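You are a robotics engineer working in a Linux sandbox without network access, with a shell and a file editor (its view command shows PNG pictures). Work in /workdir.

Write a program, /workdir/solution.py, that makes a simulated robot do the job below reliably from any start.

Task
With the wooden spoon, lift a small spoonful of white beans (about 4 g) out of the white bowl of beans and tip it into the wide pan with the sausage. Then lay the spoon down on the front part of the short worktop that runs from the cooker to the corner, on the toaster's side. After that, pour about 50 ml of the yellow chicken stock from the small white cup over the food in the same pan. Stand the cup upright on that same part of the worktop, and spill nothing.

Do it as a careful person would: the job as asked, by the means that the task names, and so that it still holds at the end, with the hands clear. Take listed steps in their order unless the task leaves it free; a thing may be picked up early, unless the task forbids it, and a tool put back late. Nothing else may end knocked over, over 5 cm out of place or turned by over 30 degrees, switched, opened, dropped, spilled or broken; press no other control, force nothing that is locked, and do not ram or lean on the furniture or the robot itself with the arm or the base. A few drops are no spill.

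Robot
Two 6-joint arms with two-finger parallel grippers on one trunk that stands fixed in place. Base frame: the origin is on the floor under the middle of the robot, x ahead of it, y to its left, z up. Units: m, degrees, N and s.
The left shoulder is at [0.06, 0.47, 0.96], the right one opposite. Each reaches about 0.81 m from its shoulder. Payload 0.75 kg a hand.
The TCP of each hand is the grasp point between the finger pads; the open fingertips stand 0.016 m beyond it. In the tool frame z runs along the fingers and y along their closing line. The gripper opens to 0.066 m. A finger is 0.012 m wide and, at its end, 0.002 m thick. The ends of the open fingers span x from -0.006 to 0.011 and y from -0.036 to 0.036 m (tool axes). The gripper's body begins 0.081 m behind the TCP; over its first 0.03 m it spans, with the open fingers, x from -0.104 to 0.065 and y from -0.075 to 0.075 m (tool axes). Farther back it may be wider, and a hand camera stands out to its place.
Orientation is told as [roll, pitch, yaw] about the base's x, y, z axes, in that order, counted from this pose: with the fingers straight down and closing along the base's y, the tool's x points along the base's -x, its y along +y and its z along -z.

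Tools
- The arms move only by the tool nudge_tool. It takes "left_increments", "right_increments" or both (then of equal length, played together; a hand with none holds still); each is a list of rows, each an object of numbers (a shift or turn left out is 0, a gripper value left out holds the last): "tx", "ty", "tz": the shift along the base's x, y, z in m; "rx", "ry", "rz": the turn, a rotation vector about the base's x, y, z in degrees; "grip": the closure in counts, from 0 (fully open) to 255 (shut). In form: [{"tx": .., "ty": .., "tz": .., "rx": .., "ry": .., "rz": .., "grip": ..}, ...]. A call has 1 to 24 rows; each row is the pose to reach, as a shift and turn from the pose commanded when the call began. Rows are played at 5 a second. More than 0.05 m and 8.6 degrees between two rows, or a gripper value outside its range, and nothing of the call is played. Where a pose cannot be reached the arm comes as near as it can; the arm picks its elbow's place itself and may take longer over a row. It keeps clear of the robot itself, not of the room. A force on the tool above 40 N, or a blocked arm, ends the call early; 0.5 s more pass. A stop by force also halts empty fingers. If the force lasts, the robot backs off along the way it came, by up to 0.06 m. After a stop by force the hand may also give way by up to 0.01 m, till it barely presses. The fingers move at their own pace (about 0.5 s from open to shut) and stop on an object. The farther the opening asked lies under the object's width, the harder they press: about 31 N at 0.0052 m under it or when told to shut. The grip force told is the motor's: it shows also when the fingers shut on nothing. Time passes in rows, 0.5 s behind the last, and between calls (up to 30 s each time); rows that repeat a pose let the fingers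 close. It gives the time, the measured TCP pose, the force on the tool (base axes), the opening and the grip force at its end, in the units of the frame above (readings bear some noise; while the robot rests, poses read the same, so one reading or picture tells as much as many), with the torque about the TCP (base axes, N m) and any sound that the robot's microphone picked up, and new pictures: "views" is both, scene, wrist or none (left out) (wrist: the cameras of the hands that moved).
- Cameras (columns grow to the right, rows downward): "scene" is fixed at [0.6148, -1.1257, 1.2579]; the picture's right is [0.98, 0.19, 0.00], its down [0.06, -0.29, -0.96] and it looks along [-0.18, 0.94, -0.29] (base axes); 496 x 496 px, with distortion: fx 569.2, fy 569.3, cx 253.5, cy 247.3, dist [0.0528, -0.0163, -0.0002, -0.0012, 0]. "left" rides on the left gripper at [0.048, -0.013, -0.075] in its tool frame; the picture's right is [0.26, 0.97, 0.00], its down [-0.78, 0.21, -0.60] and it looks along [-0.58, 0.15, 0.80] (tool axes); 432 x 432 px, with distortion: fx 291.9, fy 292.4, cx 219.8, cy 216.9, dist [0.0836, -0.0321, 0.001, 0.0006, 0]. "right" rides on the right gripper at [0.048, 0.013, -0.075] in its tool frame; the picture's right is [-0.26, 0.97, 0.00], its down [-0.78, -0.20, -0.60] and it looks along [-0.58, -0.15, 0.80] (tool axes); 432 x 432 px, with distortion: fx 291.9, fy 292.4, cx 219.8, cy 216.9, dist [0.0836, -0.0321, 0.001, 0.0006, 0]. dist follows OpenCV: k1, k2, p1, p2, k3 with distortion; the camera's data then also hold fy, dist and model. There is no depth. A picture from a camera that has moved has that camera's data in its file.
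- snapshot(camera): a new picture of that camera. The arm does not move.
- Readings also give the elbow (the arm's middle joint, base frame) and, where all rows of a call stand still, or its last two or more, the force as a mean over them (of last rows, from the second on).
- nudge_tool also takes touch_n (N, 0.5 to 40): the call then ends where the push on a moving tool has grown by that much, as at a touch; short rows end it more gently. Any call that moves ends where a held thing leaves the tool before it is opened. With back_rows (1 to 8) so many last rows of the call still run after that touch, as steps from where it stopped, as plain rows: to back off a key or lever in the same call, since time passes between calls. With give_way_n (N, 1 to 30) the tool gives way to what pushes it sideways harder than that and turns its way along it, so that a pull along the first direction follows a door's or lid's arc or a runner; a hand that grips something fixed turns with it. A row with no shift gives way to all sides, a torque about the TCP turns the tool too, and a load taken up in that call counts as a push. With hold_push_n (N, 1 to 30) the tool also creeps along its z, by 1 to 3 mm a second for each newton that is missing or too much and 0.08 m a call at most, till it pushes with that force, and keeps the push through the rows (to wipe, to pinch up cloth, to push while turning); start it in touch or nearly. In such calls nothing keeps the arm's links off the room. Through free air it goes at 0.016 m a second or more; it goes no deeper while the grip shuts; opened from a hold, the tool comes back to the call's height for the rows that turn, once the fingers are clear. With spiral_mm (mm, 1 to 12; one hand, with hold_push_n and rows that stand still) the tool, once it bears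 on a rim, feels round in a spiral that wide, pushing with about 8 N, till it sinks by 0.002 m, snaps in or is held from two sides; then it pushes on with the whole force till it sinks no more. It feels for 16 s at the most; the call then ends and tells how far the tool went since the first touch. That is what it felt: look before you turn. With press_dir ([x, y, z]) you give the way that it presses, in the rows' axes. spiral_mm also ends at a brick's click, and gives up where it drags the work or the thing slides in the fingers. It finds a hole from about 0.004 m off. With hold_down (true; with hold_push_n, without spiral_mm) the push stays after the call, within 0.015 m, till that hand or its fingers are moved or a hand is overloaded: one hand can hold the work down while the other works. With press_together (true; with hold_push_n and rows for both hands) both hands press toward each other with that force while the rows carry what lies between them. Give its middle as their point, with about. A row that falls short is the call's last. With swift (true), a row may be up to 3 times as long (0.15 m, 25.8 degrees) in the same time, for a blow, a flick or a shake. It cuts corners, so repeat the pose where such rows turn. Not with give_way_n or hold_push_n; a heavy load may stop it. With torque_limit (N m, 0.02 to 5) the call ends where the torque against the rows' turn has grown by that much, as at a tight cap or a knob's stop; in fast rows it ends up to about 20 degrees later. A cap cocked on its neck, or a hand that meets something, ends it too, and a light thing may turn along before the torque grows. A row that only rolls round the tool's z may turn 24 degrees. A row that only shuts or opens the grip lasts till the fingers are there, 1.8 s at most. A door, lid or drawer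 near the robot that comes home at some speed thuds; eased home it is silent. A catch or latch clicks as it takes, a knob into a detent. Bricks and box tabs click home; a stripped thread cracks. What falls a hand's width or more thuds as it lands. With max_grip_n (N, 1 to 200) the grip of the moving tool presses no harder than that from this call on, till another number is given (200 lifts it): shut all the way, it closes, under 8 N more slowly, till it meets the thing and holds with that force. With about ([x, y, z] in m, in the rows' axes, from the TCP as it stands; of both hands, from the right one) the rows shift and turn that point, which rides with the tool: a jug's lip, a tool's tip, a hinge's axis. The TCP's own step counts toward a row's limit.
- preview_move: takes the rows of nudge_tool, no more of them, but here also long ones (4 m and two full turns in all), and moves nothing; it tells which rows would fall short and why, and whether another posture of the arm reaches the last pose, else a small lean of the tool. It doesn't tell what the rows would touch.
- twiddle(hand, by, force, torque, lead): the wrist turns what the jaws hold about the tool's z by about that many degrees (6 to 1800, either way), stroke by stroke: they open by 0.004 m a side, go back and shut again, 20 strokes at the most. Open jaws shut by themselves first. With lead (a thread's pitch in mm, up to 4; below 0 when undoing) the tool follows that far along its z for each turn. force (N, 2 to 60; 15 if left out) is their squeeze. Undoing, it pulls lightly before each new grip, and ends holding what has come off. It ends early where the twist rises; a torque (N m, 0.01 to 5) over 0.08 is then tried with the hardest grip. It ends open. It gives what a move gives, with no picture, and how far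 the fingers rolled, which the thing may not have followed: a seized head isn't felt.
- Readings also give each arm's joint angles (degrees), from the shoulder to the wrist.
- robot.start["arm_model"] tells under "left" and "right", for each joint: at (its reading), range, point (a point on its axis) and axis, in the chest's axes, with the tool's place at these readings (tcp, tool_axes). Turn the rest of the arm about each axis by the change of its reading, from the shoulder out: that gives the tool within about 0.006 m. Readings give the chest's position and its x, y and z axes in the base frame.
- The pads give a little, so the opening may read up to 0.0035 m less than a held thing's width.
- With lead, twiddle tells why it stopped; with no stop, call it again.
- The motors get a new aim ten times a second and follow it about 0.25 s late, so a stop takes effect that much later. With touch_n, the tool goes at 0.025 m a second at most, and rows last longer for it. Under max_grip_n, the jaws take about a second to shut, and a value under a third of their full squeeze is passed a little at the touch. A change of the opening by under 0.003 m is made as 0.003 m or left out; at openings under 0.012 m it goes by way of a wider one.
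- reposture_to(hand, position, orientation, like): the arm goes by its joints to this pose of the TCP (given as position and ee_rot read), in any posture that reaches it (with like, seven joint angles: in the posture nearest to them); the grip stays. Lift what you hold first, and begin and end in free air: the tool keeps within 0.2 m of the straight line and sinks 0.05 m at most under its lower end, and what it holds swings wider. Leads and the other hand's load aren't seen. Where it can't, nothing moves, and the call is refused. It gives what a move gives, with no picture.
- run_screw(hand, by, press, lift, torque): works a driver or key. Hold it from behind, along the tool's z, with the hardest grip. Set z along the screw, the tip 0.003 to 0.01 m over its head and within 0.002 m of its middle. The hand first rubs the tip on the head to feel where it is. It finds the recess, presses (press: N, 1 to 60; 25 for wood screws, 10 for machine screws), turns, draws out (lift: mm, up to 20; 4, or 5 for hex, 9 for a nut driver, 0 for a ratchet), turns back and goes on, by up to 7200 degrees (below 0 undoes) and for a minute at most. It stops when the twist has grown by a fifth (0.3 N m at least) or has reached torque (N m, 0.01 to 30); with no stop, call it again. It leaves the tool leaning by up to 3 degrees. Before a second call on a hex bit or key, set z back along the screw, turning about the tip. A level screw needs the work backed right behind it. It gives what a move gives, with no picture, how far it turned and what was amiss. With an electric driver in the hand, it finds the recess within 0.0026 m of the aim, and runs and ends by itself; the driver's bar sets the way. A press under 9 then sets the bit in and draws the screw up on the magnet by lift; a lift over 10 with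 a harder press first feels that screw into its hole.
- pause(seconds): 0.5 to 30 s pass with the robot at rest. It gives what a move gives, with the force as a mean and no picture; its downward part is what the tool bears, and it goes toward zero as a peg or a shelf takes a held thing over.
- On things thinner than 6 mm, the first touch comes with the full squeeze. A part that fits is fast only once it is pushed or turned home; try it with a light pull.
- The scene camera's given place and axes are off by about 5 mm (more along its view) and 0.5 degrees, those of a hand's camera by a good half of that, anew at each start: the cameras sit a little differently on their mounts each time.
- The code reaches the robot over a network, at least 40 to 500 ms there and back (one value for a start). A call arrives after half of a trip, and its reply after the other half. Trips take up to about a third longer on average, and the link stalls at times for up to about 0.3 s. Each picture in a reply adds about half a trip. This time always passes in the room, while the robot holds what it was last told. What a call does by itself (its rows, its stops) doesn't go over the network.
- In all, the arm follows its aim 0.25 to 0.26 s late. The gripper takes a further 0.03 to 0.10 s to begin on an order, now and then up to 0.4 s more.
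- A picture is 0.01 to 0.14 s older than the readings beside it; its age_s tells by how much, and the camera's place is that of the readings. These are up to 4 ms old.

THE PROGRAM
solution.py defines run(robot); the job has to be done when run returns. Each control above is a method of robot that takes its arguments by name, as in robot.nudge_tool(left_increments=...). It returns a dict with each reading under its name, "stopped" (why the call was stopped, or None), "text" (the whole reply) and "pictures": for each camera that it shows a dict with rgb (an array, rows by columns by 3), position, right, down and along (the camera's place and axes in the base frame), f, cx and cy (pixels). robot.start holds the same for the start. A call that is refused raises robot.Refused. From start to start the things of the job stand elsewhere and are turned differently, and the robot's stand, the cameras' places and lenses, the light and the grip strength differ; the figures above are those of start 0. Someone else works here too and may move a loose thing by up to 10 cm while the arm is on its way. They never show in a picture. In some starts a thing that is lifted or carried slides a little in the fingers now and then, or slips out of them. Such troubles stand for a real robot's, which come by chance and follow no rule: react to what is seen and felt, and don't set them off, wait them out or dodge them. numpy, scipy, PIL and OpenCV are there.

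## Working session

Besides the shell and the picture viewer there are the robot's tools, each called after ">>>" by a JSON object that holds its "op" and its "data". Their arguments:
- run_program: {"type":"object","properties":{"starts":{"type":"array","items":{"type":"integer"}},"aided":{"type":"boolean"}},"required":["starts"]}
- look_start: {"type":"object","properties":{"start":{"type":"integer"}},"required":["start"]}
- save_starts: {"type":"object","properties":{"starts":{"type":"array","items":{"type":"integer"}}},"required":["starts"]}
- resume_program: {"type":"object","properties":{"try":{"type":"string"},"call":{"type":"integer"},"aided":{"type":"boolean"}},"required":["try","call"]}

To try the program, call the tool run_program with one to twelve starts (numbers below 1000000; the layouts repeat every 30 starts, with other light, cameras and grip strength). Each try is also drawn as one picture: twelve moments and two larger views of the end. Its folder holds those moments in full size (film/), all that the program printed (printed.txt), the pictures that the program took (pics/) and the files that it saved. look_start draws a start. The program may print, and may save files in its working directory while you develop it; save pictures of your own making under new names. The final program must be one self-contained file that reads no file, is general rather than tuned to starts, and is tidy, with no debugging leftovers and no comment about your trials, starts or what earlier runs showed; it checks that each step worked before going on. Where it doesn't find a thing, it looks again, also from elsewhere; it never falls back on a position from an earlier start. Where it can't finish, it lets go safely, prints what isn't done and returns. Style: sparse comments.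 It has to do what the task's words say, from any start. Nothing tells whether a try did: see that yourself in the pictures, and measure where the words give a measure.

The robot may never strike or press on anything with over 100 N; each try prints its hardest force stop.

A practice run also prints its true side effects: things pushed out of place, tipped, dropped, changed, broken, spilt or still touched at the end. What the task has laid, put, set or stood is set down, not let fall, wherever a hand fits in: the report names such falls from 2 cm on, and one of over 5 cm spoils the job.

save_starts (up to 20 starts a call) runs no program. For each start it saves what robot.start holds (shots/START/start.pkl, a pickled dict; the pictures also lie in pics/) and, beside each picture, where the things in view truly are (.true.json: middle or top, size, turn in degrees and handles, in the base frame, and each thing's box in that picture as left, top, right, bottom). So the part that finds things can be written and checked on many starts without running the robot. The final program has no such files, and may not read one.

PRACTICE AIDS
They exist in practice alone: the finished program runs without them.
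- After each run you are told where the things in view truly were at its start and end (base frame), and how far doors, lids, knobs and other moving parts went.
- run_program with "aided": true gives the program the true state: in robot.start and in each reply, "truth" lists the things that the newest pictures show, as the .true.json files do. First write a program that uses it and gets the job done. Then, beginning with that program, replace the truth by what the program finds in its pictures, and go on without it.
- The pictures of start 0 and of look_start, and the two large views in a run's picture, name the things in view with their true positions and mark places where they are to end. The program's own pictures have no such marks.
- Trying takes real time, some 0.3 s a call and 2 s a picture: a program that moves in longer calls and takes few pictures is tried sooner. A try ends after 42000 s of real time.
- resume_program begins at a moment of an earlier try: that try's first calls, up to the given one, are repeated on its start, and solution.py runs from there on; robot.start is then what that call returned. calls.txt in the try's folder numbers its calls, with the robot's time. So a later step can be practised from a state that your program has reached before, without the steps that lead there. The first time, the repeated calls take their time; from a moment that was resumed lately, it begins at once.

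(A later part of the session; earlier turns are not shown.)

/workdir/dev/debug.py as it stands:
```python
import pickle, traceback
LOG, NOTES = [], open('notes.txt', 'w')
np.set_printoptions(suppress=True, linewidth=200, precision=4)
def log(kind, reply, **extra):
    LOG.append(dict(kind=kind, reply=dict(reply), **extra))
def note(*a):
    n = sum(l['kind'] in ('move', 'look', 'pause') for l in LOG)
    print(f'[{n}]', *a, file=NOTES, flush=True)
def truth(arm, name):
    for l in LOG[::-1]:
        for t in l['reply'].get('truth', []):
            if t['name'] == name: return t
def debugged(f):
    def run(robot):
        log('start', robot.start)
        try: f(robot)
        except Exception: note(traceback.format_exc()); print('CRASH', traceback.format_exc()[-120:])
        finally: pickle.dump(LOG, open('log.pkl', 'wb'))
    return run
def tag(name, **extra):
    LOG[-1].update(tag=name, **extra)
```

```bash
cd /workdir && cat runs/017*/notes.txt | cut -c1-150
```

```text
[1] 52.3 0.9545 0.0434 33.2 [-5.4, -5.9, -6.2] ([0.492, -0.281, 0.95], 1) None
[2] 53.3 0.9561 0.0434 33.4 [0.5, -0.1, -11.1] ([0.492, -0.281, 0.952], 2) None
[3] 54.4 0.9666 0.0434 33.0 [-0.4, -1.1, -11.7] ([0.492, -0.28, 0.962], 2) None
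[4] 55.4 0.9761 0.0434 33.1 [0.5, -1.2, -11.9] ([0.493, -0.28, 0.972], 2) None
[5] 56.5 0.9887 0.0451 0.2 [1.2, -1.4, -9.7] ([0.498, -0.279, 0.953], 11) None
[6] 57.5 0.9959 0.0442 33.0 [0.6, -0.9, -11.6] ([0.498, -0.279, 0.96], 10) None
[7] 58.5 1.0056 0.0442 33.0 [0.9, -0.7, -11.1] ([0.498, -0.278, 0.97], 10) None
[8] 59.6 1.0156 0.0442 32.9 [0.7, 0.2, -11.4] ([0.499, -0.277, 0.98], 10) None
[9] 60.6 1.0255 0.0442 33.1 [-0.3, 0.4, -11.9] ([0.498, -0.277, 0.989], 10) None
[10] 61.7 1.0352 0.0442 33.0 [0.0, 0.2, -12.4] ([0.499, -0.277, 0.999], 10) None
[11] 62.7 1.0451 0.0442 32.7 [1.5, 0.3, -10.4] ([0.5, -0.276, 1.009], 10) None
[12] 63.7 1.0551 0.0442 33.5 [0.8, -0.2, -10.8] ([0.5, -0.275, 1.019], 10) None
[13] 66.0 1.0713 0.0442 32.5 [-10.7, -12.0, -6.2] ([0.498, -0.208, 1.034], 11) None
[14] 68.2 1.0623 0.0442 32.7 [14.0, 12.3, 0.3] ([0.501, -0.274, 1.026], 10) None
[15] 70.5 1.0714 0.0442 32.8 [-10.5, -11.8, -6.4] ([0.498, -0.209, 1.034], 11) None
[16] 72.7 1.0614 0.0442 33.1 [13.2, 11.5, -0.5] ([0.502, -0.273, 1.025], 10) None
[17] 75.0 1.0715 0.0442 33.0 [-11.2, -12.6, -5.9] ([0.498, -0.209, 1.034], 11) None
[18] 77.2 1.062 0.0442 32.9 [13.6, 12.2, 0.3] ([0.502, -0.273, 1.025], 10) None
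[19] 79.4 1.0709 0.0442 33.2 [-10.2, -13.1, -5.7] ([0.498, -0.209, 1.034], 11) None
[20] 81.7 1.062 0.0442 33.0 [12.1, 11.5, 0.3] ([0.502, -0.274, 1.025], 10) None
[21] 83.9 1.0714 0.0442 32.9 [-10.9, -13.2, -6.4] ([0.498, -0.208, 1.034], 11) None
[22] 86.2 1.0623 0.0442 32.9 [13.5, 12.7, 0.5] ([0.502, -0.274, 1.025], 10) None
```

```bash
cd /workdir && ls . src dev tools runs | head -100 && wc -l src/*.py && cat build.sh && cat src/10_core.py
```

```text
.:
__pycache__
build.sh
dev
pics
runs
shots
solution.py
src
start0
tools
view

dev:
base0.py
common.py
debug.py
e1.py
e2.py
e3.py
e4.py
e5.py
e6.py
e7.py
e8.py
e9.py
kin.py
r1.py
variant.json

runs:
002_start1
004_start0
005_start16
005_start22
005_start3
005_start9
006_start3
007_start0
007_start15
007_start3
007_start33
007_start7
008_start0
009_start2
010_start2
010_start3
010_start4
010_start7
011_start2
011_start4
012_start0
013_start0
013_start1
013_start2
013_start4
014_start0
014_start2
014_start4
015_start2
016_start0
016_start14
016_start3
016_start4
016_start7
017_start2

src:
10_core.py
20_find.py
22_held.py
24_cup.py
26_room.py
30_arm.py
40_job.py
60_stock.py

tools:
dev.py
dry.py
gt.py
layouts.py
montage.py
moved.py
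n.sh
ref0.pkl
ref1.pkl
  368 src/10_core.py
  132 src/20_find.py
   57 src/22_held.py
   74 src/24_cup.py
   59 src/26_room.py
  136 src/30_arm.py
   86 src/40_job.py
  195 src/60_stock.py
 1107 total
#!/bin/bash
# build.sh [experiment.py] -> solution.py with debug hooks;  build.sh final -> stripped
cd /workdir
if [ "$1" = final ]; then cat src/*.py | grep -v '#D$' > solution.py
else { cat src/*.py; cat dev/debug.py; [ -n "$1" ] && cat "$@"; echo 'run = debugged(run)'; } > solution.py; fi
python3 -m py_compile solution.py
"""Spoon beans into the pan, pour stock over them, and put spoon and cup back on the worktop.

The right arm does the job. It first calibrates its joints on the worktop's speckle, so that
everything after is measured by the hand camera and planned in one consistent frame.
"""
from itertools import product

import cv2
import numpy as np
from scipy.ndimage import map_coordinates
from scipy.optimize import brentq, least_squares
from scipy.spatial.transform import Rotation

X, Y, Z = np.eye(3)
DOWN = np.diag([-1.0, 1.0, -1.0])

SHOULDER = {'right': np.array([0.06, -0.47, 0.96]), 'left': np.array([0.06, 0.47, 0.96])}
UPPER_ARM, CRANK, FOREARM, HAND = 0.3059, 11.31, 0.3, 0.2
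# Narrower than the joints' ranges: a stretched elbow reads false forces and a straight wrist flips.
JOINT_LOW = np.array([-172, -100, 48, -120, 16, -168.0])
JOINT_HIGH = np.array([172, 68, 170, 120, 122, 168.0])

TOP = 0.914


class Trouble(Exception):
    """A step did not work."""


class Lost(Trouble):
    """The held thing left the fingers."""


def unit(v):
    v = np.asarray(v, float)
    return v / np.linalg.norm(v, axis=-1, keepdims=True)


def spin(rotvec):
    return cv2.Rodrigues(np.radians(np.asarray(rotvec, float)))[0]


def turn(axis, degrees):
    return spin(degrees * np.asarray(axis))


def rotvec(R):
    return Rotation.from_matrix(R).as_rotvec(degrees=True)


def level(heading):
    return np.array([np.cos(np.radians(heading)), np.sin(np.radians(heading)), 0.0])


def bearing(v):
    return np.degrees(np.arctan2(v[1], v[0]))


def apart(a, b):
    return np.linalg.norm((a - b)[..., :2], axis=-1)


def at_height(p, z):
    return np.array([p[0], p[1], z])


def aim(heading, lean=0.0, roll=0.0):
    """Tool axes with the camera facing the heading and the fingers leaning that way."""
    return turn(Z, heading) @ turn(X, roll) @ turn(Y, -lean) @ DOWN


def ring(centre, radius, n=72, axes=np.eye(3), ahead=0.0):
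    t = np.arange(n) * 2 * np.pi / n + ahead
    return centre + radius * (np.outer(np.cos(t), axes[:, 0]) + np.outer(np.sin(t), axes[:, 1]))


# ---------------------------------------------------------------- kinematics

def forward(side, q):
    upper = turn(Z, q[0]) @ turn(Y, q[1])
    fore = upper @ turn(Y, q[2])
    R = fore @ Rotation.from_euler('ZYZ', q[3:], degrees=True).as_matrix()
    return SHOULDER[side] + upper @ turn(Y, CRANK) @ Z * UPPER_ARM + fore @ Z * FOREARM + R @ Z * HAND, R


def inverse(side, p, R):
    w = p - R[:, 2] * HAND - SHOULDER[side]
    c = np.clip((w @ w - UPPER_ARM ** 2 - FOREARM ** 2) / (2 * UPPER_ARM * FOREARM), -1, 1)
    bend = np.arccos(c)
    rise = np.arctan2(np.hypot(w[0], w[1]), w[2]) - np.arctan2(FOREARM * np.sin(bend), UPPER_ARM + FOREARM * c)
    q = [bearing(w), np.degrees(rise) - CRANK, np.degrees(bend) + CRANK]
    M = (turn(Z, q[0]) @ turn(Y, q[1] + q[2])).T @ R
    return np.r_[q, np.degrees([np.arctan2(M[1, 2], M[0, 2]), np.arccos(np.clip(M[2, 2], -1, 1)),
                                np.arctan2(M[2, 1], -M[2, 0])])]


class Model:
    """How the hand and its camera truly lie against the motors' readings."""

    # joints 2 to 6 (degrees), camera tilt (degrees), tool shift and height of the stand (m)
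    SPREAD = np.array([0.6, 0.8, 3.0, 1.2, 3.0, 0.3, 0.3, 0.004, 0.003, 0.005, 0.008])

    def __init__(self, side, x=np.zeros(11), camera_shift=np.zeros(3)):
        self.side, self.x, self.camera_shift = side, x, camera_shift
        self.offsets, self.camera_tilt = np.r_[0, x[:5]], spin([x[5], x[6], 0])
        self.tool_shift, self.lift = x[7:10], x[10] * Z

    def true(self, p, R):
        p, R = forward(self.side, inverse(self.side, p, R) + self.offsets)
        return p + R @ self.tool_shift + self.lift, R

    def joints(self, p, R):
        return inverse(self.side, p - R @ self.tool_shift - self.lift, R) - self.offsets

    def reaches(self, *poses, spare=2.0):
        joints = (self.joints(*pose) for pose in poses)
        return all((q > JOINT_LOW + spare).all() and (q < JOINT_HIGH - spare).all() for q in joints)


def read_pose(reply, side):
    R = Rotation.from_euler('xyz', reply[side + '_ee_rot'], degrees=True).as_matrix() @ DOWN
    return np.array(reply[side + '_position'], float), R


# ---------------------------------------------------------------- pictures

class Picture:
    """A picture of a hand's camera, placed in the room by the model."""

    def __init__(self, reply, model):
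        self.lens = lens = reply['pictures'][model.side]
        self.rgb = np.asarray(lens['rgb'], np.float32)
        self.read = p, R = read_pose(reply, model.side)
        self.width = reply[model.side + '_width']
        axes = Rotation.from_matrix(np.array([lens['right'], lens['down'], lens['along']]).T).as_matrix()
        self.mount = R.T @ (np.asarray(lens['position']) - p), R.T @ axes
        self.place(model)

    def place(self, model, slip=np.zeros(6)):
        p, R = model.true(*self.read)
        self.hand = p, R = p + slip[:3], spin(slip[3:]) @ R
        self.eye = p + R @ (self.mount[0] + model.camera_shift)
        self.axes = R @ model.camera_tilt @ self.mount[1]

    def from_tool(self, points):
        return self.hand[0] + np.asarray(points) @ self.hand[1].T

    def to_tool(self, points):
        return (np.asarray(points) - self.hand[0]) @ self.hand[1]

    def project(self, points):
        v = (np.asarray(points) - self.eye) @ self.axes
        depth = np.maximum(v[..., 2], 1e-4)
        x, y = v[..., 0] / depth, v[..., 1] / depth
        k1, k2, p1, p2 = self.lens['dist'][:4]
        r2 = np.minimum(x * x + y * y, 2.0)
        g = 1 + k1 * r2 + k2 * r2 * r2
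        u = self.lens['f'] * (x * g + 2 * p1 * x * y + p2 * (r2 + 2 * x * x)) + self.lens['cx']
        w = self.lens['fy'] * (y * g + p1 * (r2 + 2 * y * y) + 2 * p2 * x * y) + self.lens['cy']
        return np.clip(np.stack([u, w], -1), -5000, 5000)

    def rays(self, pixels):
        lens = self.lens
        K = np.array([[lens['f'], 0, lens['cx']], [0, lens['fy'], lens['cy']], [0, 0, 1.0]])
        xy = cv2.undistortPoints(np.asarray(pixels, float).reshape(-1, 1, 2), K, np.asarray(lens['dist'], float))
        return np.c_[xy[:, 0], np.ones(len(xy))] @ self.axes.T

    def on_plane(self, pixels, z):
        rays = self.rays(pixels)
        return self.eye + rays * ((z - self.eye[2]) / np.minimum(rays[:, 2], -1e-3))[:, None]

    def sample(self, image, points):
        return cv2.remap(np.asarray(image, np.float32), self.project(points).astype(np.float32), None, cv2.INTER_LINEAR)

    def colours(self, tint, blur=0.8):
        """Brightness, redness and yellowness, the last two as log ratios against the worktop's tint."""
        r, g, b = np.moveaxis(cv2.GaussianBlur(self.rgb, (0, 0), blur) + 6, 2, 0)
        return (r + g + b) / 3 - 6, np.log(r / g) - tint[0], np.log(g / b) - tint[1]

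    def tint(self):
        light, red, yellow = self.colours((0, 0))
        bright = light > 0.6 * np.percentile(light, 95)
        return np.array([np.median(red[bright]), np.median(yellow[bright])])


class Grid:
    """A level raster over the room; rows run along y and columns along x."""

    def __init__(self, x0, x1, y0, y1, step):
        self.origin, self.step = np.array([x0, y0]), step
        self.xy = np.stack(np.meshgrid(np.arange(x0, x1, step), np.arange(y0, y1, step)), -1)

    def points(self, z):
        return np.dstack([self.xy, np.full(self.xy.shape[:2], z)])

    def place(self, cells, z):
        xy = self.origin + self.step * np.asarray(cells, float)
        return np.concatenate([xy, np.full(xy.shape[:-1] + (1,), z)], -1)


def shrink(mask, n):
    return cv2.erode(mask.astype(np.uint8), cv2.getStructuringElement(cv2.MORPH_ELLIPSE, (n, n))) > 0


def grow(mask, n):
    return cv2.dilate(mask.astype(np.uint8), cv2.getStructuringElement(cv2.MORPH_ELLIPSE, (n, n))) > 0


def blobs(mask, least):
    """Masks of the connected parts with at least so many cells, the largest first."""
    n, labels, stats, _ = cv2.connectedComponentsWithStats(mask.astype(np.uint8))
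    order = sorted(range(1, n), key=lambda i: -stats[i, cv2.CC_STAT_AREA])
    return [labels == i for i in order if stats[i, cv2.CC_STAT_AREA] >= least]


def cells(mask):
    return np.argwhere(mask)[:, ::-1].astype(float)


def contrast(image, on, ahead, reach):
    """For rows of outline pixels: by how much the image is higher on the left of their way."""
    way = unit(ahead - on + 1e-9)
    inward = reach * np.stack([way[..., 1], -way[..., 0]], -1)
    left, right = (cv2.remap(image, (on + side * inward).astype(np.float32), None, cv2.INTER_LINEAR,
                             borderValue=np.nan) for side in (1, -1))
    return np.nan_to_num(left - right)


def lattice(middle, spans, counts):
    return middle + np.stack(np.meshgrid(*map(np.linspace, np.negative(spans), spans, counts)), -1).reshape(-1, len(spans))


def fit_outline(image, outline, x, spread, reaches, least, usable=None, signed=True):
    """Adjust x till outline(x) lies on the image's edges.

    outline(x) gives pixels on the edge and pixels a little farther along it, with the higher values on the
    left of that way. Returns x and, for each point, whether an edge of at least that slope was met there.
    """
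    start = x = np.asarray(x, float)
    for reach in reaches:
        on, ahead = outline(x)
        way = unit(ahead - on + 1e-9)
        normal = np.stack([way[:, 1], -way[:, 0]], 1)
        steps = np.arange(-reach, reach + 0.01, 0.25)
        probes = on[:, None] + steps[:, None] * normal[:, None]
        slope = 4 * np.gradient(map_coordinates(image, [probes[..., 1], probes[..., 0]], order=1, cval=np.nan), axis=1)
        slope = cv2.GaussianBlur(np.nan_to_num(slope), (7, 1), 1.5)
        slope = slope if signed else np.abs(slope)
        best = (slope * (1 - 0.4 * (steps / reach) ** 2)).argmax(1)
        found = on + steps[best, None] * normal
        good = (slope[np.arange(len(on)), best] > least) & (best > 0) & (best < len(steps) - 1)
        if usable is not None:
            good &= map_coordinates(usable.astype(np.uint8), [found[:, 1], found[:, 0]], order=0) > 0

        def misses(v):
            return ((outline(v)[0] - found) * normal).sum(1)

        x = least_squares(lambda v: np.r_[misses(v)[good], 0.5 * (v - start) / spread], x, x_scale=spread,
                          loss='soft_l1' if reach > 5 else 'cauchy', f_scale=max(0.5, reach / 8)).x
    return x, good & (np.abs(misses(x)) < 1.2)


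# ---------------------------------------------------------------- calibration

WORKTOP = Grid(0.22, 0.78, -0.85, -0.05, 0.00125)
PATCH = 13


def stone(picture, tint):
    light, red, yellow = picture.colours(tint, 1.0)
    return shrink(grow((light > 45) & (np.abs(red) < 0.08) & (np.abs(yellow) < 0.12), 5), 9)


def speckle(picture, tint):
    """The worktop's texture as seen from straight above, and where it is visible."""
    points = WORKTOP.points(TOP)
    sight = points - picture.eye
    near = (sight ** 2).sum(2) / np.abs(sight[..., 2]) < 0.9
    seen = ((picture.sample(stone(picture, tint), points) > 0.99) & near).astype(np.float32)
    texture = picture.sample(np.log(picture.rgb.mean(2) + 6), points)
    texture -= cv2.GaussianBlur(texture * seen, (0, 0), 6) / (cv2.GaussianBlur(seen, (0, 0), 6) + 1e-6)
    return cv2.GaussianBlur(texture * seen, (0, 0), 0.9) * seen, seen


def match_speckle(a, b, reach):
    """Cells of two speckle maps that show the same spot."""
    size, edge = 2 * PATCH + 1, PATCH + reach
    both = (cv2.blur(a[1], (size, size)) > 0.85) & (cv2.blur(b[1], (size, size)) > (0.85 if reach < 10 else 0.3))
    pairs = []
    for row in range(edge, both.shape[0] - edge, 11):
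        for col in range(edge, both.shape[1] - edge, 11):
            if not both[row, col]:
                continue
            score = cv2.matchTemplate(b[0][row - edge:row + edge + 1, col - edge:col + edge + 1],
                                      a[0][row - PATCH:row + PATCH + 1, col - PATCH:col + PATCH + 1],
                                      cv2.TM_CCOEFF_NORMED)
            _, peak, _, (i, j) = cv2.minMaxLoc(score)
            if peak > 0.55 and 0 < i < 2 * reach and 0 < j < 2 * reach:
                fine = [0.5 * (lo - hi) / (lo - 2 * peak + hi - 1e-9) for lo, hi in
                        ((score[j, i - 1], score[j, i + 1]), (score[j - 1, i], score[j + 1, i]))]
                pairs.append((col, row, col + i - reach + fine[0], row + j - reach + fine[1]))
    pairs = np.array(pairs, float).reshape(-1, 4)
    if len(pairs) < 14:
        return pairs[:0]
    _, agree = cv2.findHomography(pairs[:, :2], pairs[:, 2:], cv2.RANSAC, 1.5 if reach > 10 else 0.7)
    return pairs[agree[:, 0] > 0] if agree is not None and agree.sum() >= 14 else pairs[:0]


def calibrate_joints(pictures, tint, model):
    """Fit the model so that all pictures agree on the worktop; also tells how many pictures took part."""
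    spread = np.r_[Model.SPREAD, np.tile([0.0004] * 3 + [0.08] * 3, len(pictures))]
    x = np.r_[model.x, np.zeros(6 * len(pictures))] / spread

    def place_all(v):
        placed = Model(model.side, (v * spread)[:11], model.camera_shift)
        for picture, slip in zip(pictures, (v * spread)[11:].reshape(-1, 6)):
            picture.place(placed, slip)
        return placed

    for reach in (36, 8, 4):
        place_all(x)
        maps = [speckle(picture, tint) for picture in pictures]
        links = []
        for i in range(len(pictures)):
            for j in range(max(0, i - 2) if reach > 10 else 0, i):
                pairs = match_speckle(maps[i], maps[j], reach)
                if len(pairs):
                    pairs = pairs[::len(pairs) // 40 + 1]
                    links.append([(k, (WORKTOP.place(c, TOP) - pictures[k].eye) @ pictures[k].axes)
                                  for k, c in ((i, pairs[:, :2]), (j, pairs[:, 2:]))])
        if not links:
            return model, 0

        def spots(k, rays):
            rays = rays @ pictures[k].axes.T
            return pictures[k].eye[:2] + rays[:, :2] * (TOP - pictures[k].eye[2]) / rays[:, 2:]

        def misfit(v):
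            place_all(v)
            gaps = np.concatenate([(spots(*a) - spots(*b)).ravel() for a, b in links]) / 0.0004
            return np.r_[gaps / (1 + gaps ** 2 / 4) ** 0.25, v]

        x = least_squares(misfit, x, max_nfev=12).x
    return place_all(x), len({k for link in links for k, _ in link})


def calibrate_fingers(pictures, model):
    """Find the camera's place against the open fingertips, which stay dark in every picture."""
    picture = pictures[-1]
    image = np.mean([np.minimum(p.rgb.mean(2), 100) for p in pictures], 0)
    image = cv2.GaussianBlur(image.astype(np.float32), (0, 0), 0.8)
    half = picture.width / 2 - 0.0005
    corners = np.array([[0.011, half + 0.0125, 0.005], [0.011, half, 0.016], [0.001, half, 0.016],
                        [-0.0048, half, -0.010]])
    t = np.linspace(0.15, 0.85, 10)[:, None]
    sides = [(a, b) for c in (corners[::-1], corners * [1, -1, 1]) for a, b in zip(c, c[1:])]
    on, ahead = (np.vstack([a + (b - a) * (t + d) for a, b in sides]) for d in (0, 0.01))

    def outline(shift):
        return picture.project(picture.from_tool(on - shift)), picture.project(picture.from_tool(ahead - shift))

    shift, good = fit_outline(image, outline, np.zeros(3), np.full(3, 0.004), (22, 10, 4, 3), 3.0)
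    note('fingers', np.round(shift * 1000, 1), good.mean())  #D
    if good.mean() < 0.5:
        return model
    x = model.x.copy()
    x[7:10] -= shift
    return Model(model.side, x, model.camera_shift + shift)
```

```bash
cd /workdir && cat src/20_find.py src/22_held.py
```

```text
# ---------------------------------------------------------------- finding things

SPOON_LENGTH, HEAD_LENGTH, HEAD_WIDTH = 0.326, 0.075, 0.0516
HANDLE_HEIGHT, HEAD_HEIGHT = 0.007, 0.011
CUP_RADIUS, CUP_HEIGHT = 0.0248, 0.072
BOWL_RADIUS, BOWL_HEIGHT = 0.073, 0.072
CUP_SHAPE = ((CUP_RADIUS, 0.071), (0.024, 0.008), (0.021, 0.001))
BOWL_SHAPE = ((BOWL_RADIUS, 0.071), (0.070, 0.052), (0.064, 0.034), (0.052, 0.016))

COUNTER = Grid(0.2, 0.76, -0.8, -0.04, 0.001)
HOB = Grid(0.25, 0.85, -0.2, 0.4, 0.003)


def wood(picture, tint):
    light, red, yellow = picture.colours(tint)
    return (light > 30) & (red > 0.1) & (red < 0.42) & (yellow > 0.06) & (yellow < 0.65)


def stock(picture, tint):
    light, red, yellow = picture.colours(tint)
    return (light > 35) & (yellow > 0.6) & (yellow > 2.8 * red)


def find_edges(pictures, tint):
    """The worktop's front edge (x) and its edge at the cooker (y), or None."""
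    seen = np.max([picture.sample(stone(picture, tint), COUNTER.points(TOP)) for picture in pictures], 0) > 0.9
    for top in blobs(shrink(seen, 21), 20000)[:1]:
        x, y = COUNTER.xy[top].T
        front = np.percentile(x[(y > -0.55) & (y < -0.25)], 0.5) - 0.013
        return front, np.percentile(y[x < front + 0.2], 99.5) + 0.013
    return None


def find_spoon(picture, tint):
    """The middle of the spoon's head and the level direction from handle to head, or None."""
    mask = picture.sample(wood(picture, tint), COUNTER.points(TOP + HANDLE_HEIGHT)) > 0.5
    for blob in blobs(mask, 3000)[:4]:
        head = blobs(grow(shrink(blob, 27), 27), 2300)
        if not head or head[0].sum() > 4000:
            continue
        handle = cells(blob & ~grow(head[0], 15))
        if len(handle) < 600:
            continue
        *way, x, y = cv2.fitLine(handle.astype(np.float32), cv2.DIST_HUBER, 0, 0.01, 0.01).ravel()
        straight = np.abs((handle - [x, y]) @ [way[1], -way[0]]) < 10
        anchor, way = COUNTER.place([x, y], TOP + HANDLE_HEIGHT), np.r_[way, 0.0]
        middle = COUNTER.place(cells(head[0]).mean(0), TOP + HANDLE_HEIGHT)
        middle = picture.on_plane(picture.project(middle), TOP + HEAD_HEIGHT)[0]
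        way *= np.sign((middle - anchor) @ way)
        if straight.sum() > 600 and abs((middle - anchor) @ np.cross(Z, way)) < 0.008:
            return at_height(anchor + way * ((middle - anchor) @ way), TOP + HEAD_HEIGHT), way
    return None


def silhouette(picture, foot, shape):
    """The points that outline an upright round thing, counted from its foot, and points just ahead of them."""
    on = np.vstack([ring(Z * h, r) for r, h in shape])
    hull = on[cv2.convexHull(picture.project(foot + on).astype(np.float32), returnPoints=False)[::-1, 0]]
    hull = np.vstack([hull, hull[:1]])
    run = np.r_[0, np.cumsum(np.linalg.norm(np.diff(picture.project(foot + hull), axis=0), axis=1))]
    along = np.linspace(0, run[-1], 90, endpoint=False)
    return [np.stack([np.interp(along + d, run, c) for c in hull.T], 1) for d in (0, 0.5)]


def fit_china(picture, guess, shape, search):
    """Where a white round thing stands near the guess, and the share of its outline that was seen."""
    image = np.log(cv2.GaussianBlur(picture.rgb[..., 2], (0, 0), 0.7) + 10)
    lit = shrink(picture.rgb.mean(2) > 0.3 * np.percentile(picture.rgb.mean(2), 90), 3)
    foot = at_height(guess, TOP)
    on, ahead = silhouette(picture, foot, shape)
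    places = Grid(-search, search, -search, search, 0.0015).points(0).reshape(-1, 1, 3) + foot
    edges = contrast(image, picture.project(places + on), picture.project(places + ahead), 1.5)
    foot = places[np.clip(edges, -0.1, 0.3).mean(1).argmax(), 0]
    on, ahead = silhouette(picture, foot, shape)

    def outline(xy):
        return picture.project(at_height(xy, TOP) + on), picture.project(at_height(xy, TOP) + ahead)

    xy, good = fit_outline(image, outline, foot[:2], np.full(2, 0.01), (4, 3), 0.04, lit)
    return at_height(xy, TOP), good.mean()


def find_cup(picture, tint):
    """The middle of the cup's foot, or None."""
    mask = picture.sample(stock(picture, tint), COUNTER.points(TOP + 0.05)) > 0.5
    fits = [fit_china(picture, COUNTER.place(cells(blob).mean(0), TOP), CUP_SHAPE, 0.03)
            for blob in blobs(shrink(mask, 5), 60)[:3]]
    foot, seen = max(fits, key=lambda fit: fit[1], default=(None, 0))
    return foot if seen > 0.5 else None


def find_bowl(picture, tint):
    """The middle of the bowl's foot, or None."""
    light, red, yellow = picture.colours(tint, 1.5)
    points = COUNTER.points(TOP + BOWL_HEIGHT - 0.01)[::3, ::3]
    bright = light > 0.55 * np.percentile(light, 95)
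    china = picture.sample(bright & (yellow < -0.07), points)
    beans = picture.sample(bright & (yellow > 0.04) & (yellow < 0.35) & (red > -0.02) & (red < 0.12), points)
    radius = 0.003 * np.hypot(*np.mgrid[-26:27, -26:27])
    wall, middle = ((radius > 0.06) & (radius < 0.075)).astype(np.float32), (radius < 0.035).astype(np.float32)
    score = (cv2.filter2D(china, -1, wall / wall.sum(), borderType=cv2.BORDER_CONSTANT)
             * (0.3 + cv2.filter2D(beans, -1, middle / middle.sum(), borderType=cv2.BORDER_CONSTANT)))
    foot, seen = fit_china(picture, points.reshape(-1, 3)[score.argmax()], BOWL_SHAPE, 0.03)
    return foot if seen > 0.45 and score.max() > 0.15 else None


def find_food(picture, tint):
    """The middle of the sausage in the pan, or None."""
    light, red, yellow = picture.colours(tint, 1.0)
    meat = (light > 45) & (red > 0.13) & (red < 0.55) & (yellow < 0.2)
    mask = picture.sample(meat, HOB.points(TOP + 0.03)) > 0.5
    for blob in blobs(shrink(grow(mask, 9), 13), 1500)[:1]:
        (x, y), radius = cv2.minEnclosingCircle(cells(blob).astype(np.float32))
        if 0.09 < radius * HOB.step < 0.16:
            return HOB.place([x, y], TOP + 0.03)
    return None


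def bean_level(pictures, bowl):
    """The height at which two views of the beans agree best."""
    disc = Grid(-0.04, 0.04, -0.04, 0.04, 0.0008)
    inside = np.linalg.norm(disc.xy, axis=2) < 0.04
    heights = np.arange(TOP + 0.015, TOP + BOWL_HEIGHT, 0.001)
    logs = [np.log(cv2.GaussianBlur(picture.rgb.mean(2), (0, 0), 0.8) + 6) for picture in pictures]
    scores = []
    for z in heights:
        views = [picture.sample(image, disc.points(z) + at_height(bowl, 0)) for picture, image in zip(pictures, logs)]
        scores.append(np.corrcoef([(v - cv2.GaussianBlur(v, (0, 0), 10))[inside] for v in views])[0, 1])
    note('bean level', heights[np.argmax(scores)], np.max(scores))  #D
    return heights[np.argmax(scores)] if np.max(scores) > 0.3 else None


# ---------------------------------------------------------------- the spoon in the hand

PAD = 0.004
HANDLE_SHAPE = (-0.29, -0.23, -0.17, -0.12, -0.08, -0.04), (0.005, 0.0056, 0.006, 0.0055, 0.005, 0.0046)


def head_rim(t):
    """Points on the rim of the spoon's head, in the spoon's frame."""
    return np.stack([HEAD_LENGTH / 2 * np.cos(t), HEAD_WIDTH / 2 * np.sin(t) * (1 + 0.115 * np.cos(t)), 0 * t + 0.0035], -1)


def seat_pose(seat):
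    """The spoon's pose in the tool frame, from its lever, its place on the pads, and its lean, yaw and roll."""
    seat = np.asarray(seat, float)
    R = DOWN @ Rotation.from_euler('YZX', seat[..., 3:], degrees=True).as_matrix()
    return np.stack([0 * seat[..., 0] + PAD, seat[..., 1], seat[..., 2]], -1) + R[..., 0] * seat[..., :1], R


def held_outline(picture, seats):
    """For each seat: pixels on the spoon's edge, pixels just ahead of them, and which the fingers leave in view."""
    origin, R = seat_pose(seats)
    eye = np.einsum('ni,nij->nj', picture.to_tool(picture.eye) - origin, R)
    along = np.linspace(0.06, -0.06, 40) - seats[:, :1]
    side = unit(np.cross(eye, X))[:, None] * np.interp(along, *HANDLE_SHAPE)[..., None]
    t = np.radians(np.linspace(-150, 150, 50))
    axis, rims = along[..., None] * X, [np.broadcast_to(head_rim(t + d), (len(seats), 50, 3)) for d in (0, 0.01)]
    on = np.concatenate([axis + side, axis - side, rims[0]], 1)
    ahead = np.concatenate([axis + side - 1e-4 * X, axis - side + 1e-4 * X, rims[1]], 1)
    on, ahead = (np.einsum('nij,nkj->nki', R, points) + origin[:, None] for points in (on, ahead))
    eye = picture.to_tool(picture.eye)
    past = eye + (on - eye) * ((eye[0] - 0.014) / np.maximum(eye[0] - on[..., :1], 1e-3))
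    gap = picture.width / 2 + 0.125 * (0.016 - past[..., 2])
    seen = (on[..., 0] > 0.016) | ((on[..., 0] < -0.014) & (past[..., 1] < gap - 0.0008))
    return picture.project(picture.from_tool(on)), picture.project(picture.from_tool(ahead)), seen


def fit_seat(picture, tint, guess):
    """How the spoon sits in the fingers, and the share of its outline that was seen."""
    r, g, _ = np.moveaxis(cv2.GaussianBlur(picture.rgb, (0, 0), 0.8), 2, 0)
    image = (r - np.exp(tint[0]) * g) / (cv2.GaussianBlur(g, (0, 0), 6) + 25)
    depth = 0.010 - (0.0092 - picture.width) / 0.26
    seat = np.r_[guess[0], 0, depth, guess[3], 0, 0]
    for spans in ((0.012, 0, 0.003, 14, 4, 0), (0.004, 0.0006, 0.002, 2.5, 1.5, 0)):
        counts = (5, 1, 3, 15, 7, 1) if spans[1] == 0 else (5, 3, 3, 5, 5, 1)
        seats = seat + np.stack(np.meshgrid(*map(np.linspace, np.negative(spans), spans, counts)), -1).reshape(-1, 6)
        on, ahead, seen = held_outline(picture, seats)
        way = unit(ahead - on + 1e-9)
        inward = (2 if spans[1] else 4) * np.stack([way[..., 1], -way[..., 0]], -1)
        inside, outside = (cv2.remap(image, (on + s * inward).astype(np.float32), None, cv2.INTER_LINEAR,
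                                     borderMode=cv2.BORDER_REPLICATE) for s in (1, -1))
        seat = seats[(np.clip(inside - outside, -0.1, 0.12) * seen).sum(1).argmax()]
    seen = held_outline(picture, seat[None])[2][0]
    seat, good = fit_outline(image, lambda v: [part[0, seen] for part in held_outline(picture, v[None])[:2]], seat,
                             np.array([0.004, 0.0004, 0.001, 3, 2, 2]), (4, 3), 0.012)
    return seat, good.mean()
```

```bash
cd /workdir && cat src/24_cup.py src/26_room.py src/30_arm.py
```

```text
# ---------------------------------------------------------------- the cup

BORE, DEPTH = 0.0217, 0.067


def headroom(picture, tint, foot):
    """How far the stock stands under the rim of the standing cup, or None."""
    rim = foot + Z * (CUP_HEIGHT - 0.0005)
    yellow = picture.sample(stock(picture, tint), disc := rim + Grid(-0.02, 0.02, -0.02, 0.02, 0.0007).points(0))
    inside, sight = np.linalg.norm(disc - rim, axis=2) < 0.02, disc - picture.eye
    depths = np.arange(0.004, DEPTH, 0.001)
    wet = [np.linalg.norm((disc - rim - sight * d / sight[..., 2:])[..., :2], axis=2) < BORE for d in depths]
    depth = depths[np.argmin([np.abs(w - yellow)[inside].sum() for w in wet])]
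    away = (rim - picture.eye) * [1, 1, 0] / (picture.eye[2] - rim[2])
    reach = np.arccos(np.clip(np.linalg.norm(away) * depth / (2 * BORE), 0, 0.97)) * np.linspace(-0.8, 0.8, 30)

    def outline(v):
        t = np.radians(bearing(away)) + np.r_[reach, reach + np.pi]
        middles = at_height(v, rim[2]) - np.outer(np.repeat([v[2], 0], 30), Z)
        return [picture.project(middles + BORE * np.c_[np.cos(t - d), np.sin(t - d), 0 * t]) for d in (0, 0.01)]

    blue = cv2.GaussianBlur(picture.rgb[..., 2], (0, 0), 0.6)
    v, good = fit_outline(blue, outline, [*rim[:2], depth], np.array([0.002, 0.002, 0.005]), (4, 3), 4.0)
    note('headroom', depth, v, good.mean())  #D
    return v[2] if good.mean() > 0.6 else None


def headroom_after(tilt):
    """How far under the rim the stock stands again after the cup was tilted so far."""
    u = np.linspace(-1, 1, 201)
    return np.average(np.minimum(BORE * (1 - u) * np.tan(np.radians(tilt)), DEPTH), weights=np.sqrt(1 - u * u))


def millilitres(drop):
    return 1e6 * np.pi * BORE ** 2 * drop


GRIP_HEIGHT, GRIP_POINT = 0.048, np.array([PAD, 0, -0.016])


def hold_pose(hold):
    """The cup's foot and axes in the tool frame, from its shift on the pads, the hand's lean and its roll."""
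    hold = np.asarray(hold, float)
    R = DOWN @ Rotation.from_euler('YX', hold[..., 3:] * [1, -1], degrees=True).as_matrix()
    return GRIP_POINT + np.einsum('...ij,...j->...i', R, hold[..., :3] - Z * GRIP_HEIGHT), R


def cup_outline(picture, holds):
    """For each hold: pixels on the cup's sides, rim and foot, and pixels just ahead of them."""
    foot, R = hold_pose(holds)
    eye = np.einsum('ni,nij->nj', picture.to_tool(picture.eye) - foot, R)
    s = np.linspace(-0.9, 0.9, 20) + np.array([[0], [0.01]])
    side, one = np.interp(s, (-1, 1), (0.008, 0.071)), np.ones_like(s)
    height = np.hstack([side, 0.0715 * one, side, 0.004 * one])[:, None]
    angle = (np.arctan2(eye[:, 1:2], eye[:, :1])
             + np.hstack([one, s, -one, s])[:, None] * np.arccos(CUP_RADIUS / np.hypot(eye[:, :1], eye[:, 1:2])))
    radius = np.interp(height, (0.004, 0.008, 0.07), (0.0228, 0.024, CUP_RADIUS))
    points = np.stack([radius * np.cos(angle), radius * np.sin(angle), height + 0 * angle], -1)
    return picture.project(picture.from_tool(np.einsum('nij,anpj->anpi', R, points) + foot[:, None]))


def fit_hold(picture, guess, standing=False):
    """How the cup sits in the fingers, and the share of its outline that was seen."""
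    hold = np.r_[guess[0], 0, guess[2:4], 0]
    coarse = ((0.01, 0.007, 0.005, 0, 0), (11, 15, 11, 1, 1)) if standing else ((0.012, 0.001, 0.012, 16, 0), (13, 3, 21, 13, 1))
    for blur, spans, counts in ((2.5, *coarse), (1.2, (0.002, 0.0008, 0.001, 3, 1.5), (7, 5, 5, 7, 5))):
        image = np.log(cv2.GaussianBlur(picture.rgb[..., 1:].mean(2), (0, 0), blur) + 15)
        holds = lattice(hold, spans, counts)
        hold = holds[np.minimum(np.abs(contrast(image, *cup_outline(picture, holds), 1.6 * blur)), 0.25).sum(1).argmax()]
    hold, good = fit_outline(image, lambda v: cup_outline(picture, v[None])[:, 0], hold,
                             np.array([0.002, 0.001, 0.002, 3, 1.5]), (4, 3), 0.012, signed=False)
    return hold, good.mean()


# ---------------------------------------------------------------- keeping clear

PAN_RADIUS, PAN_RIM, FOOD_TOP = 0.157, 0.99, 0.944


def box(xs, ys, zs):
    return np.stack(np.meshgrid(xs, ys, zs), -1).reshape(-1, 3)


BODY = np.vstack([box((-0.027, 0.027), np.linspace(-0.077, 0.077, 9), (-0.081, -0.111)),
                  box((-0.11, -0.06), (-0.025, 0.025), (-0.1, -0.155)),
                  box((0.035, 0.067), (-0.005, 0.033), (-0.07, -0.11)),
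                  box((-0.03, 0.03), (-0.03, 0.03), np.linspace(-0.13, -0.23, 5))])


def hand_shape(opening):
    """Points that wrap the hand, in the tool frame."""
    return np.vstack([BODY] + [box((-0.006 - 0.15 * back, 0.011 + 0.1 * back),
                                   np.array([-1, 1]) * (opening / 2 + 0.003 + 0.3 * back), 0.016 - back)
                               for back in np.linspace(0, 0.09, 7)])


def placed(pose, points):
    return pose[0] + points @ pose[1].T


class Room:
    """The worktop's edges, and where things were last seen."""

    def __init__(self, front, side):
        self.front, self.side = front, side
        self.bowl = self.cup = self.spoon = self.pan = None

    def solids(self, points):
        """For each thing: its name, how far the points lie beside it, and its height."""
        x, y, _ = points.T
        yield 'back', np.maximum(self.front + 0.275 - x, y - self.side + 0.04), 1.11
        if self.bowl is not None:
            yield 'bowl', apart(points, self.bowl) - BOWL_RADIUS, TOP + BOWL_HEIGHT
        if self.cup is not None:
            yield 'cup', apart(points, self.cup) - CUP_RADIUS, TOP + CUP_HEIGHT
        if self.spoon is not None:
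            head, way = self.spoon
            along = np.clip((points - head) @ way, HEAD_LENGTH / 2 - SPOON_LENGTH, 0.012)
            half = np.where(along > -0.02, HEAD_WIDTH / 2, 0.007)
            yield 'spoon', apart(points, head + along[:, None] * way) - half, TOP + 0.015
        if self.pan is not None:
            r = apart(points, self.pan)
            sector = 0.82 * np.abs(y - self.pan[1]) - 0.57 * np.abs(x - self.pan[0])
            yield 'pan', r - PAN_RADIUS, FOOD_TOP
            yield 'pan', np.abs(r - PAN_RADIUS + 0.003) - 0.008, PAN_RIM
            yield 'pan', np.max([PAN_RADIUS - r, r - 0.47, sector], 0), np.interp(r, (0.16, 0.3), (0.995, 1.02))

    def sunk(self, points, margin, skip=()):
        """How far the points have to rise to stay the margin clear of all things but those named."""
        return max((height + margin - points[:, 2])[beside < margin].max(initial=-1.0)
                   for name, beside, height in self.solids(points) if name not in skip)


# ---------------------------------------------------------------- moving

OPEN, SHUT = 0, 255
FRICTION = np.array([0.15, 0.85, 0.45, 0.2, 0.2, 0.1])


def between(a, b, step=0.03, degrees=6.0):
    """Poses on the straight way from a to b, without a."""
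    shift, w = b[0] - a[0], rotvec(b[1] @ a[1].T)
    n = int(np.ceil(max(1, np.linalg.norm(shift) / step, np.linalg.norm(w) / degrees)))
    return [(a[0] + shift * k / n, spin(w * k / n) @ a[1]) for k in range(1, n + 1)]


def raised(pose, by):
    return pose[0] + Z * by, pose[1]


def backed(pose, by):
    return pose[0] - pose[1][:, 2] * by, pose[1]


class Arm:
    """An arm, moved in true poses."""

    def __init__(self, robot, side):
        self.robot, self.side, self.reply, self.model = robot, side, robot.start, Model(side)
        self.lead, self.trim = np.zeros(6), np.zeros(6)
        self.start_anew()

    def start_anew(self):
        self.order = self.read
        self.aimed = inverse(self.side, *self.order)

    @property
    def read(self):
        return read_pose(self.reply, self.side)

    @property
    def pose(self):
        return self.model.true(*self.read)

    @property
    def goal(self):
        return self.model.true(*forward(self.side, self.aimed))

    @property
    def width(self):
        return self.reply[self.side + '_width']

    def follow(self, poses, grip=None, free=True):
        """Play the poses as rows, leading the joints by their friction and sag."""
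        if not self.model.reaches(*poses, spare=-4):
            raise Trouble('a pose is out of reach')
        orders, last = [], self.order
        for pose in poses:
            q = self.model.joints(*pose)
            self.lead = np.clip(self.lead + 2 * (q - self.aimed), -FRICTION, FRICTION)
            self.aimed = q
            orders += between(last, forward(self.side, q + self.lead + self.trim), 0.048, 8.4)
            last = orders[-1]
        for first in range(0, len(orders), 24):
            part = orders[first:first + 24]
            rows = [dict(zip(('tx', 'ty', 'tz', 'rx', 'ry', 'rz'),
                             np.r_[p - self.order[0], rotvec(R @ self.order[1].T)].tolist())) for p, R in part]
            if grip is not None:
                rows[0]['grip'] = grip
            self.reply = self.robot.nudge_tool(**{self.side + '_increments': rows})
            self.order = part[-1]
            log('move', self.reply, side=self.side, aimed=self.aimed, order=self.order, x=self.model.x, shift=self.model.camera_shift)  #D
            stopped = self.reply['stopped'] or ('out of reach' in self.reply['text'] and 'the arm fell short')
            if stopped:
                note('stopped:', self.reply['stopped'], [s for s in self.reply['text'].split('\n') if 'reach' in s])  #D
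                self.start_anew()
                raise (Lost if 'left the tool' in stopped else Trouble)(stopped)
        if free:
            self.trim = np.clip(self.trim + 0.7 * (self.aimed - inverse(self.side, *self.read)), -3, 3)
        note('   err', np.round((self.pose[0] - self.goal[0]) * 1000, 1), np.round(rotvec(self.pose[1] @ self.goal[1].T), 1), self.reply[self.side + '_wrist_force'], self.width)  #D

    def go(self, *poses, step=0.03, degrees=6.0, **options):
        """Move through the poses in straight lines."""
        poses = [self.goal, *poses]
        self.follow([p for a, b in zip(poses, poses[1:]) for p in between(a, b, step, degrees)], **options)

    def swing(self, pose, **options):
        """Move to the pose joint by joint, well above everything."""
        start, end = self.aimed, self.model.joints(*pose)
        n = max(len(between(self.goal, pose, 0.036, 7.0)), int(np.abs(end - start).max() / 7))
        self.follow([self.model.true(*forward(self.side, q)) for q in np.linspace(start, end, n + 1)[1:]], **options)

    def arc(self, start, end, step=0.02, degrees=4.0):
        """Poses from start to end round the shoulder, all in reach, or None."""
        (a, b), base = (pose[0] - SHOULDER[self.side] for pose in (start, end)), SHOULDER[self.side]
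        sweep = bearing(b) - bearing(a)
        b, w = turn(Z, -sweep) @ b, rotvec(turn(Z, -sweep) @ end[1] @ start[1].T)
        for lag in (1, 2, 0.5):
            n = int(max(2, apart(start[0], end[0]) / step, np.linalg.norm(w) / degrees * max(lag, 1 / lag)))
            poses = [(base + turn(Z, sweep * s) @ (a + (b - a) * s), turn(Z, sweep * s) @ spin(w * s ** lag) @ start[1])
                     for s in 0.5 - 0.5 * np.cos(np.linspace(0, np.pi, n + 4)[1:])]
            if self.model.reaches(*poses, spare=-2):
                return poses
        return None

    def carry(self, pose):
        """Move a load smoothly to the pose, well above everything."""
        poses = self.arc(self.goal, pose)
        if poses is None:
            raise Trouble('no way to carry the load is in reach')
        self.follow(poses)

    def settle(self, within=0.001, tries=4):
        """Trim the order till the readings show the hand at its goal."""
        for _ in range(tries):
            (p, R), goal = self.pose, self.goal
            if np.linalg.norm(p - goal[0]) < within and np.linalg.norm(rotvec(R @ goal[1].T)) < 600 * within:
                break
            self.follow([goal])

    def set_grip(self, counts):
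        self.follow([self.goal] * 3, grip=counts, free=False)
        return self.width

    def gaze(self, target, heading, distance, lean=0):
        """The nearest pose in reach that shows the target between the open fingers."""
        eye = np.array([0.05, 0.013 if self.side == 'right' else -0.013, -0.073])
        sight = eye + unit([-0.45, -7.7 * eye[1], 1]) * distance
        for R in (aim(heading, lean + more) for more in range(0, 75, 3)):
            if self.model.reaches((target - R @ sight, R)):
                return target - R @ sight, R
        raise Trouble('no view of the place is in reach')

    def look(self):
        shot = self.robot.snapshot(camera=self.side)
        log('look', {**self.reply, **shot}, side=self.side, x=self.model.x, shift=self.model.camera_shift)  #D
        return Picture({**self.reply, 'pictures': shot['pictures']}, self.model)
```

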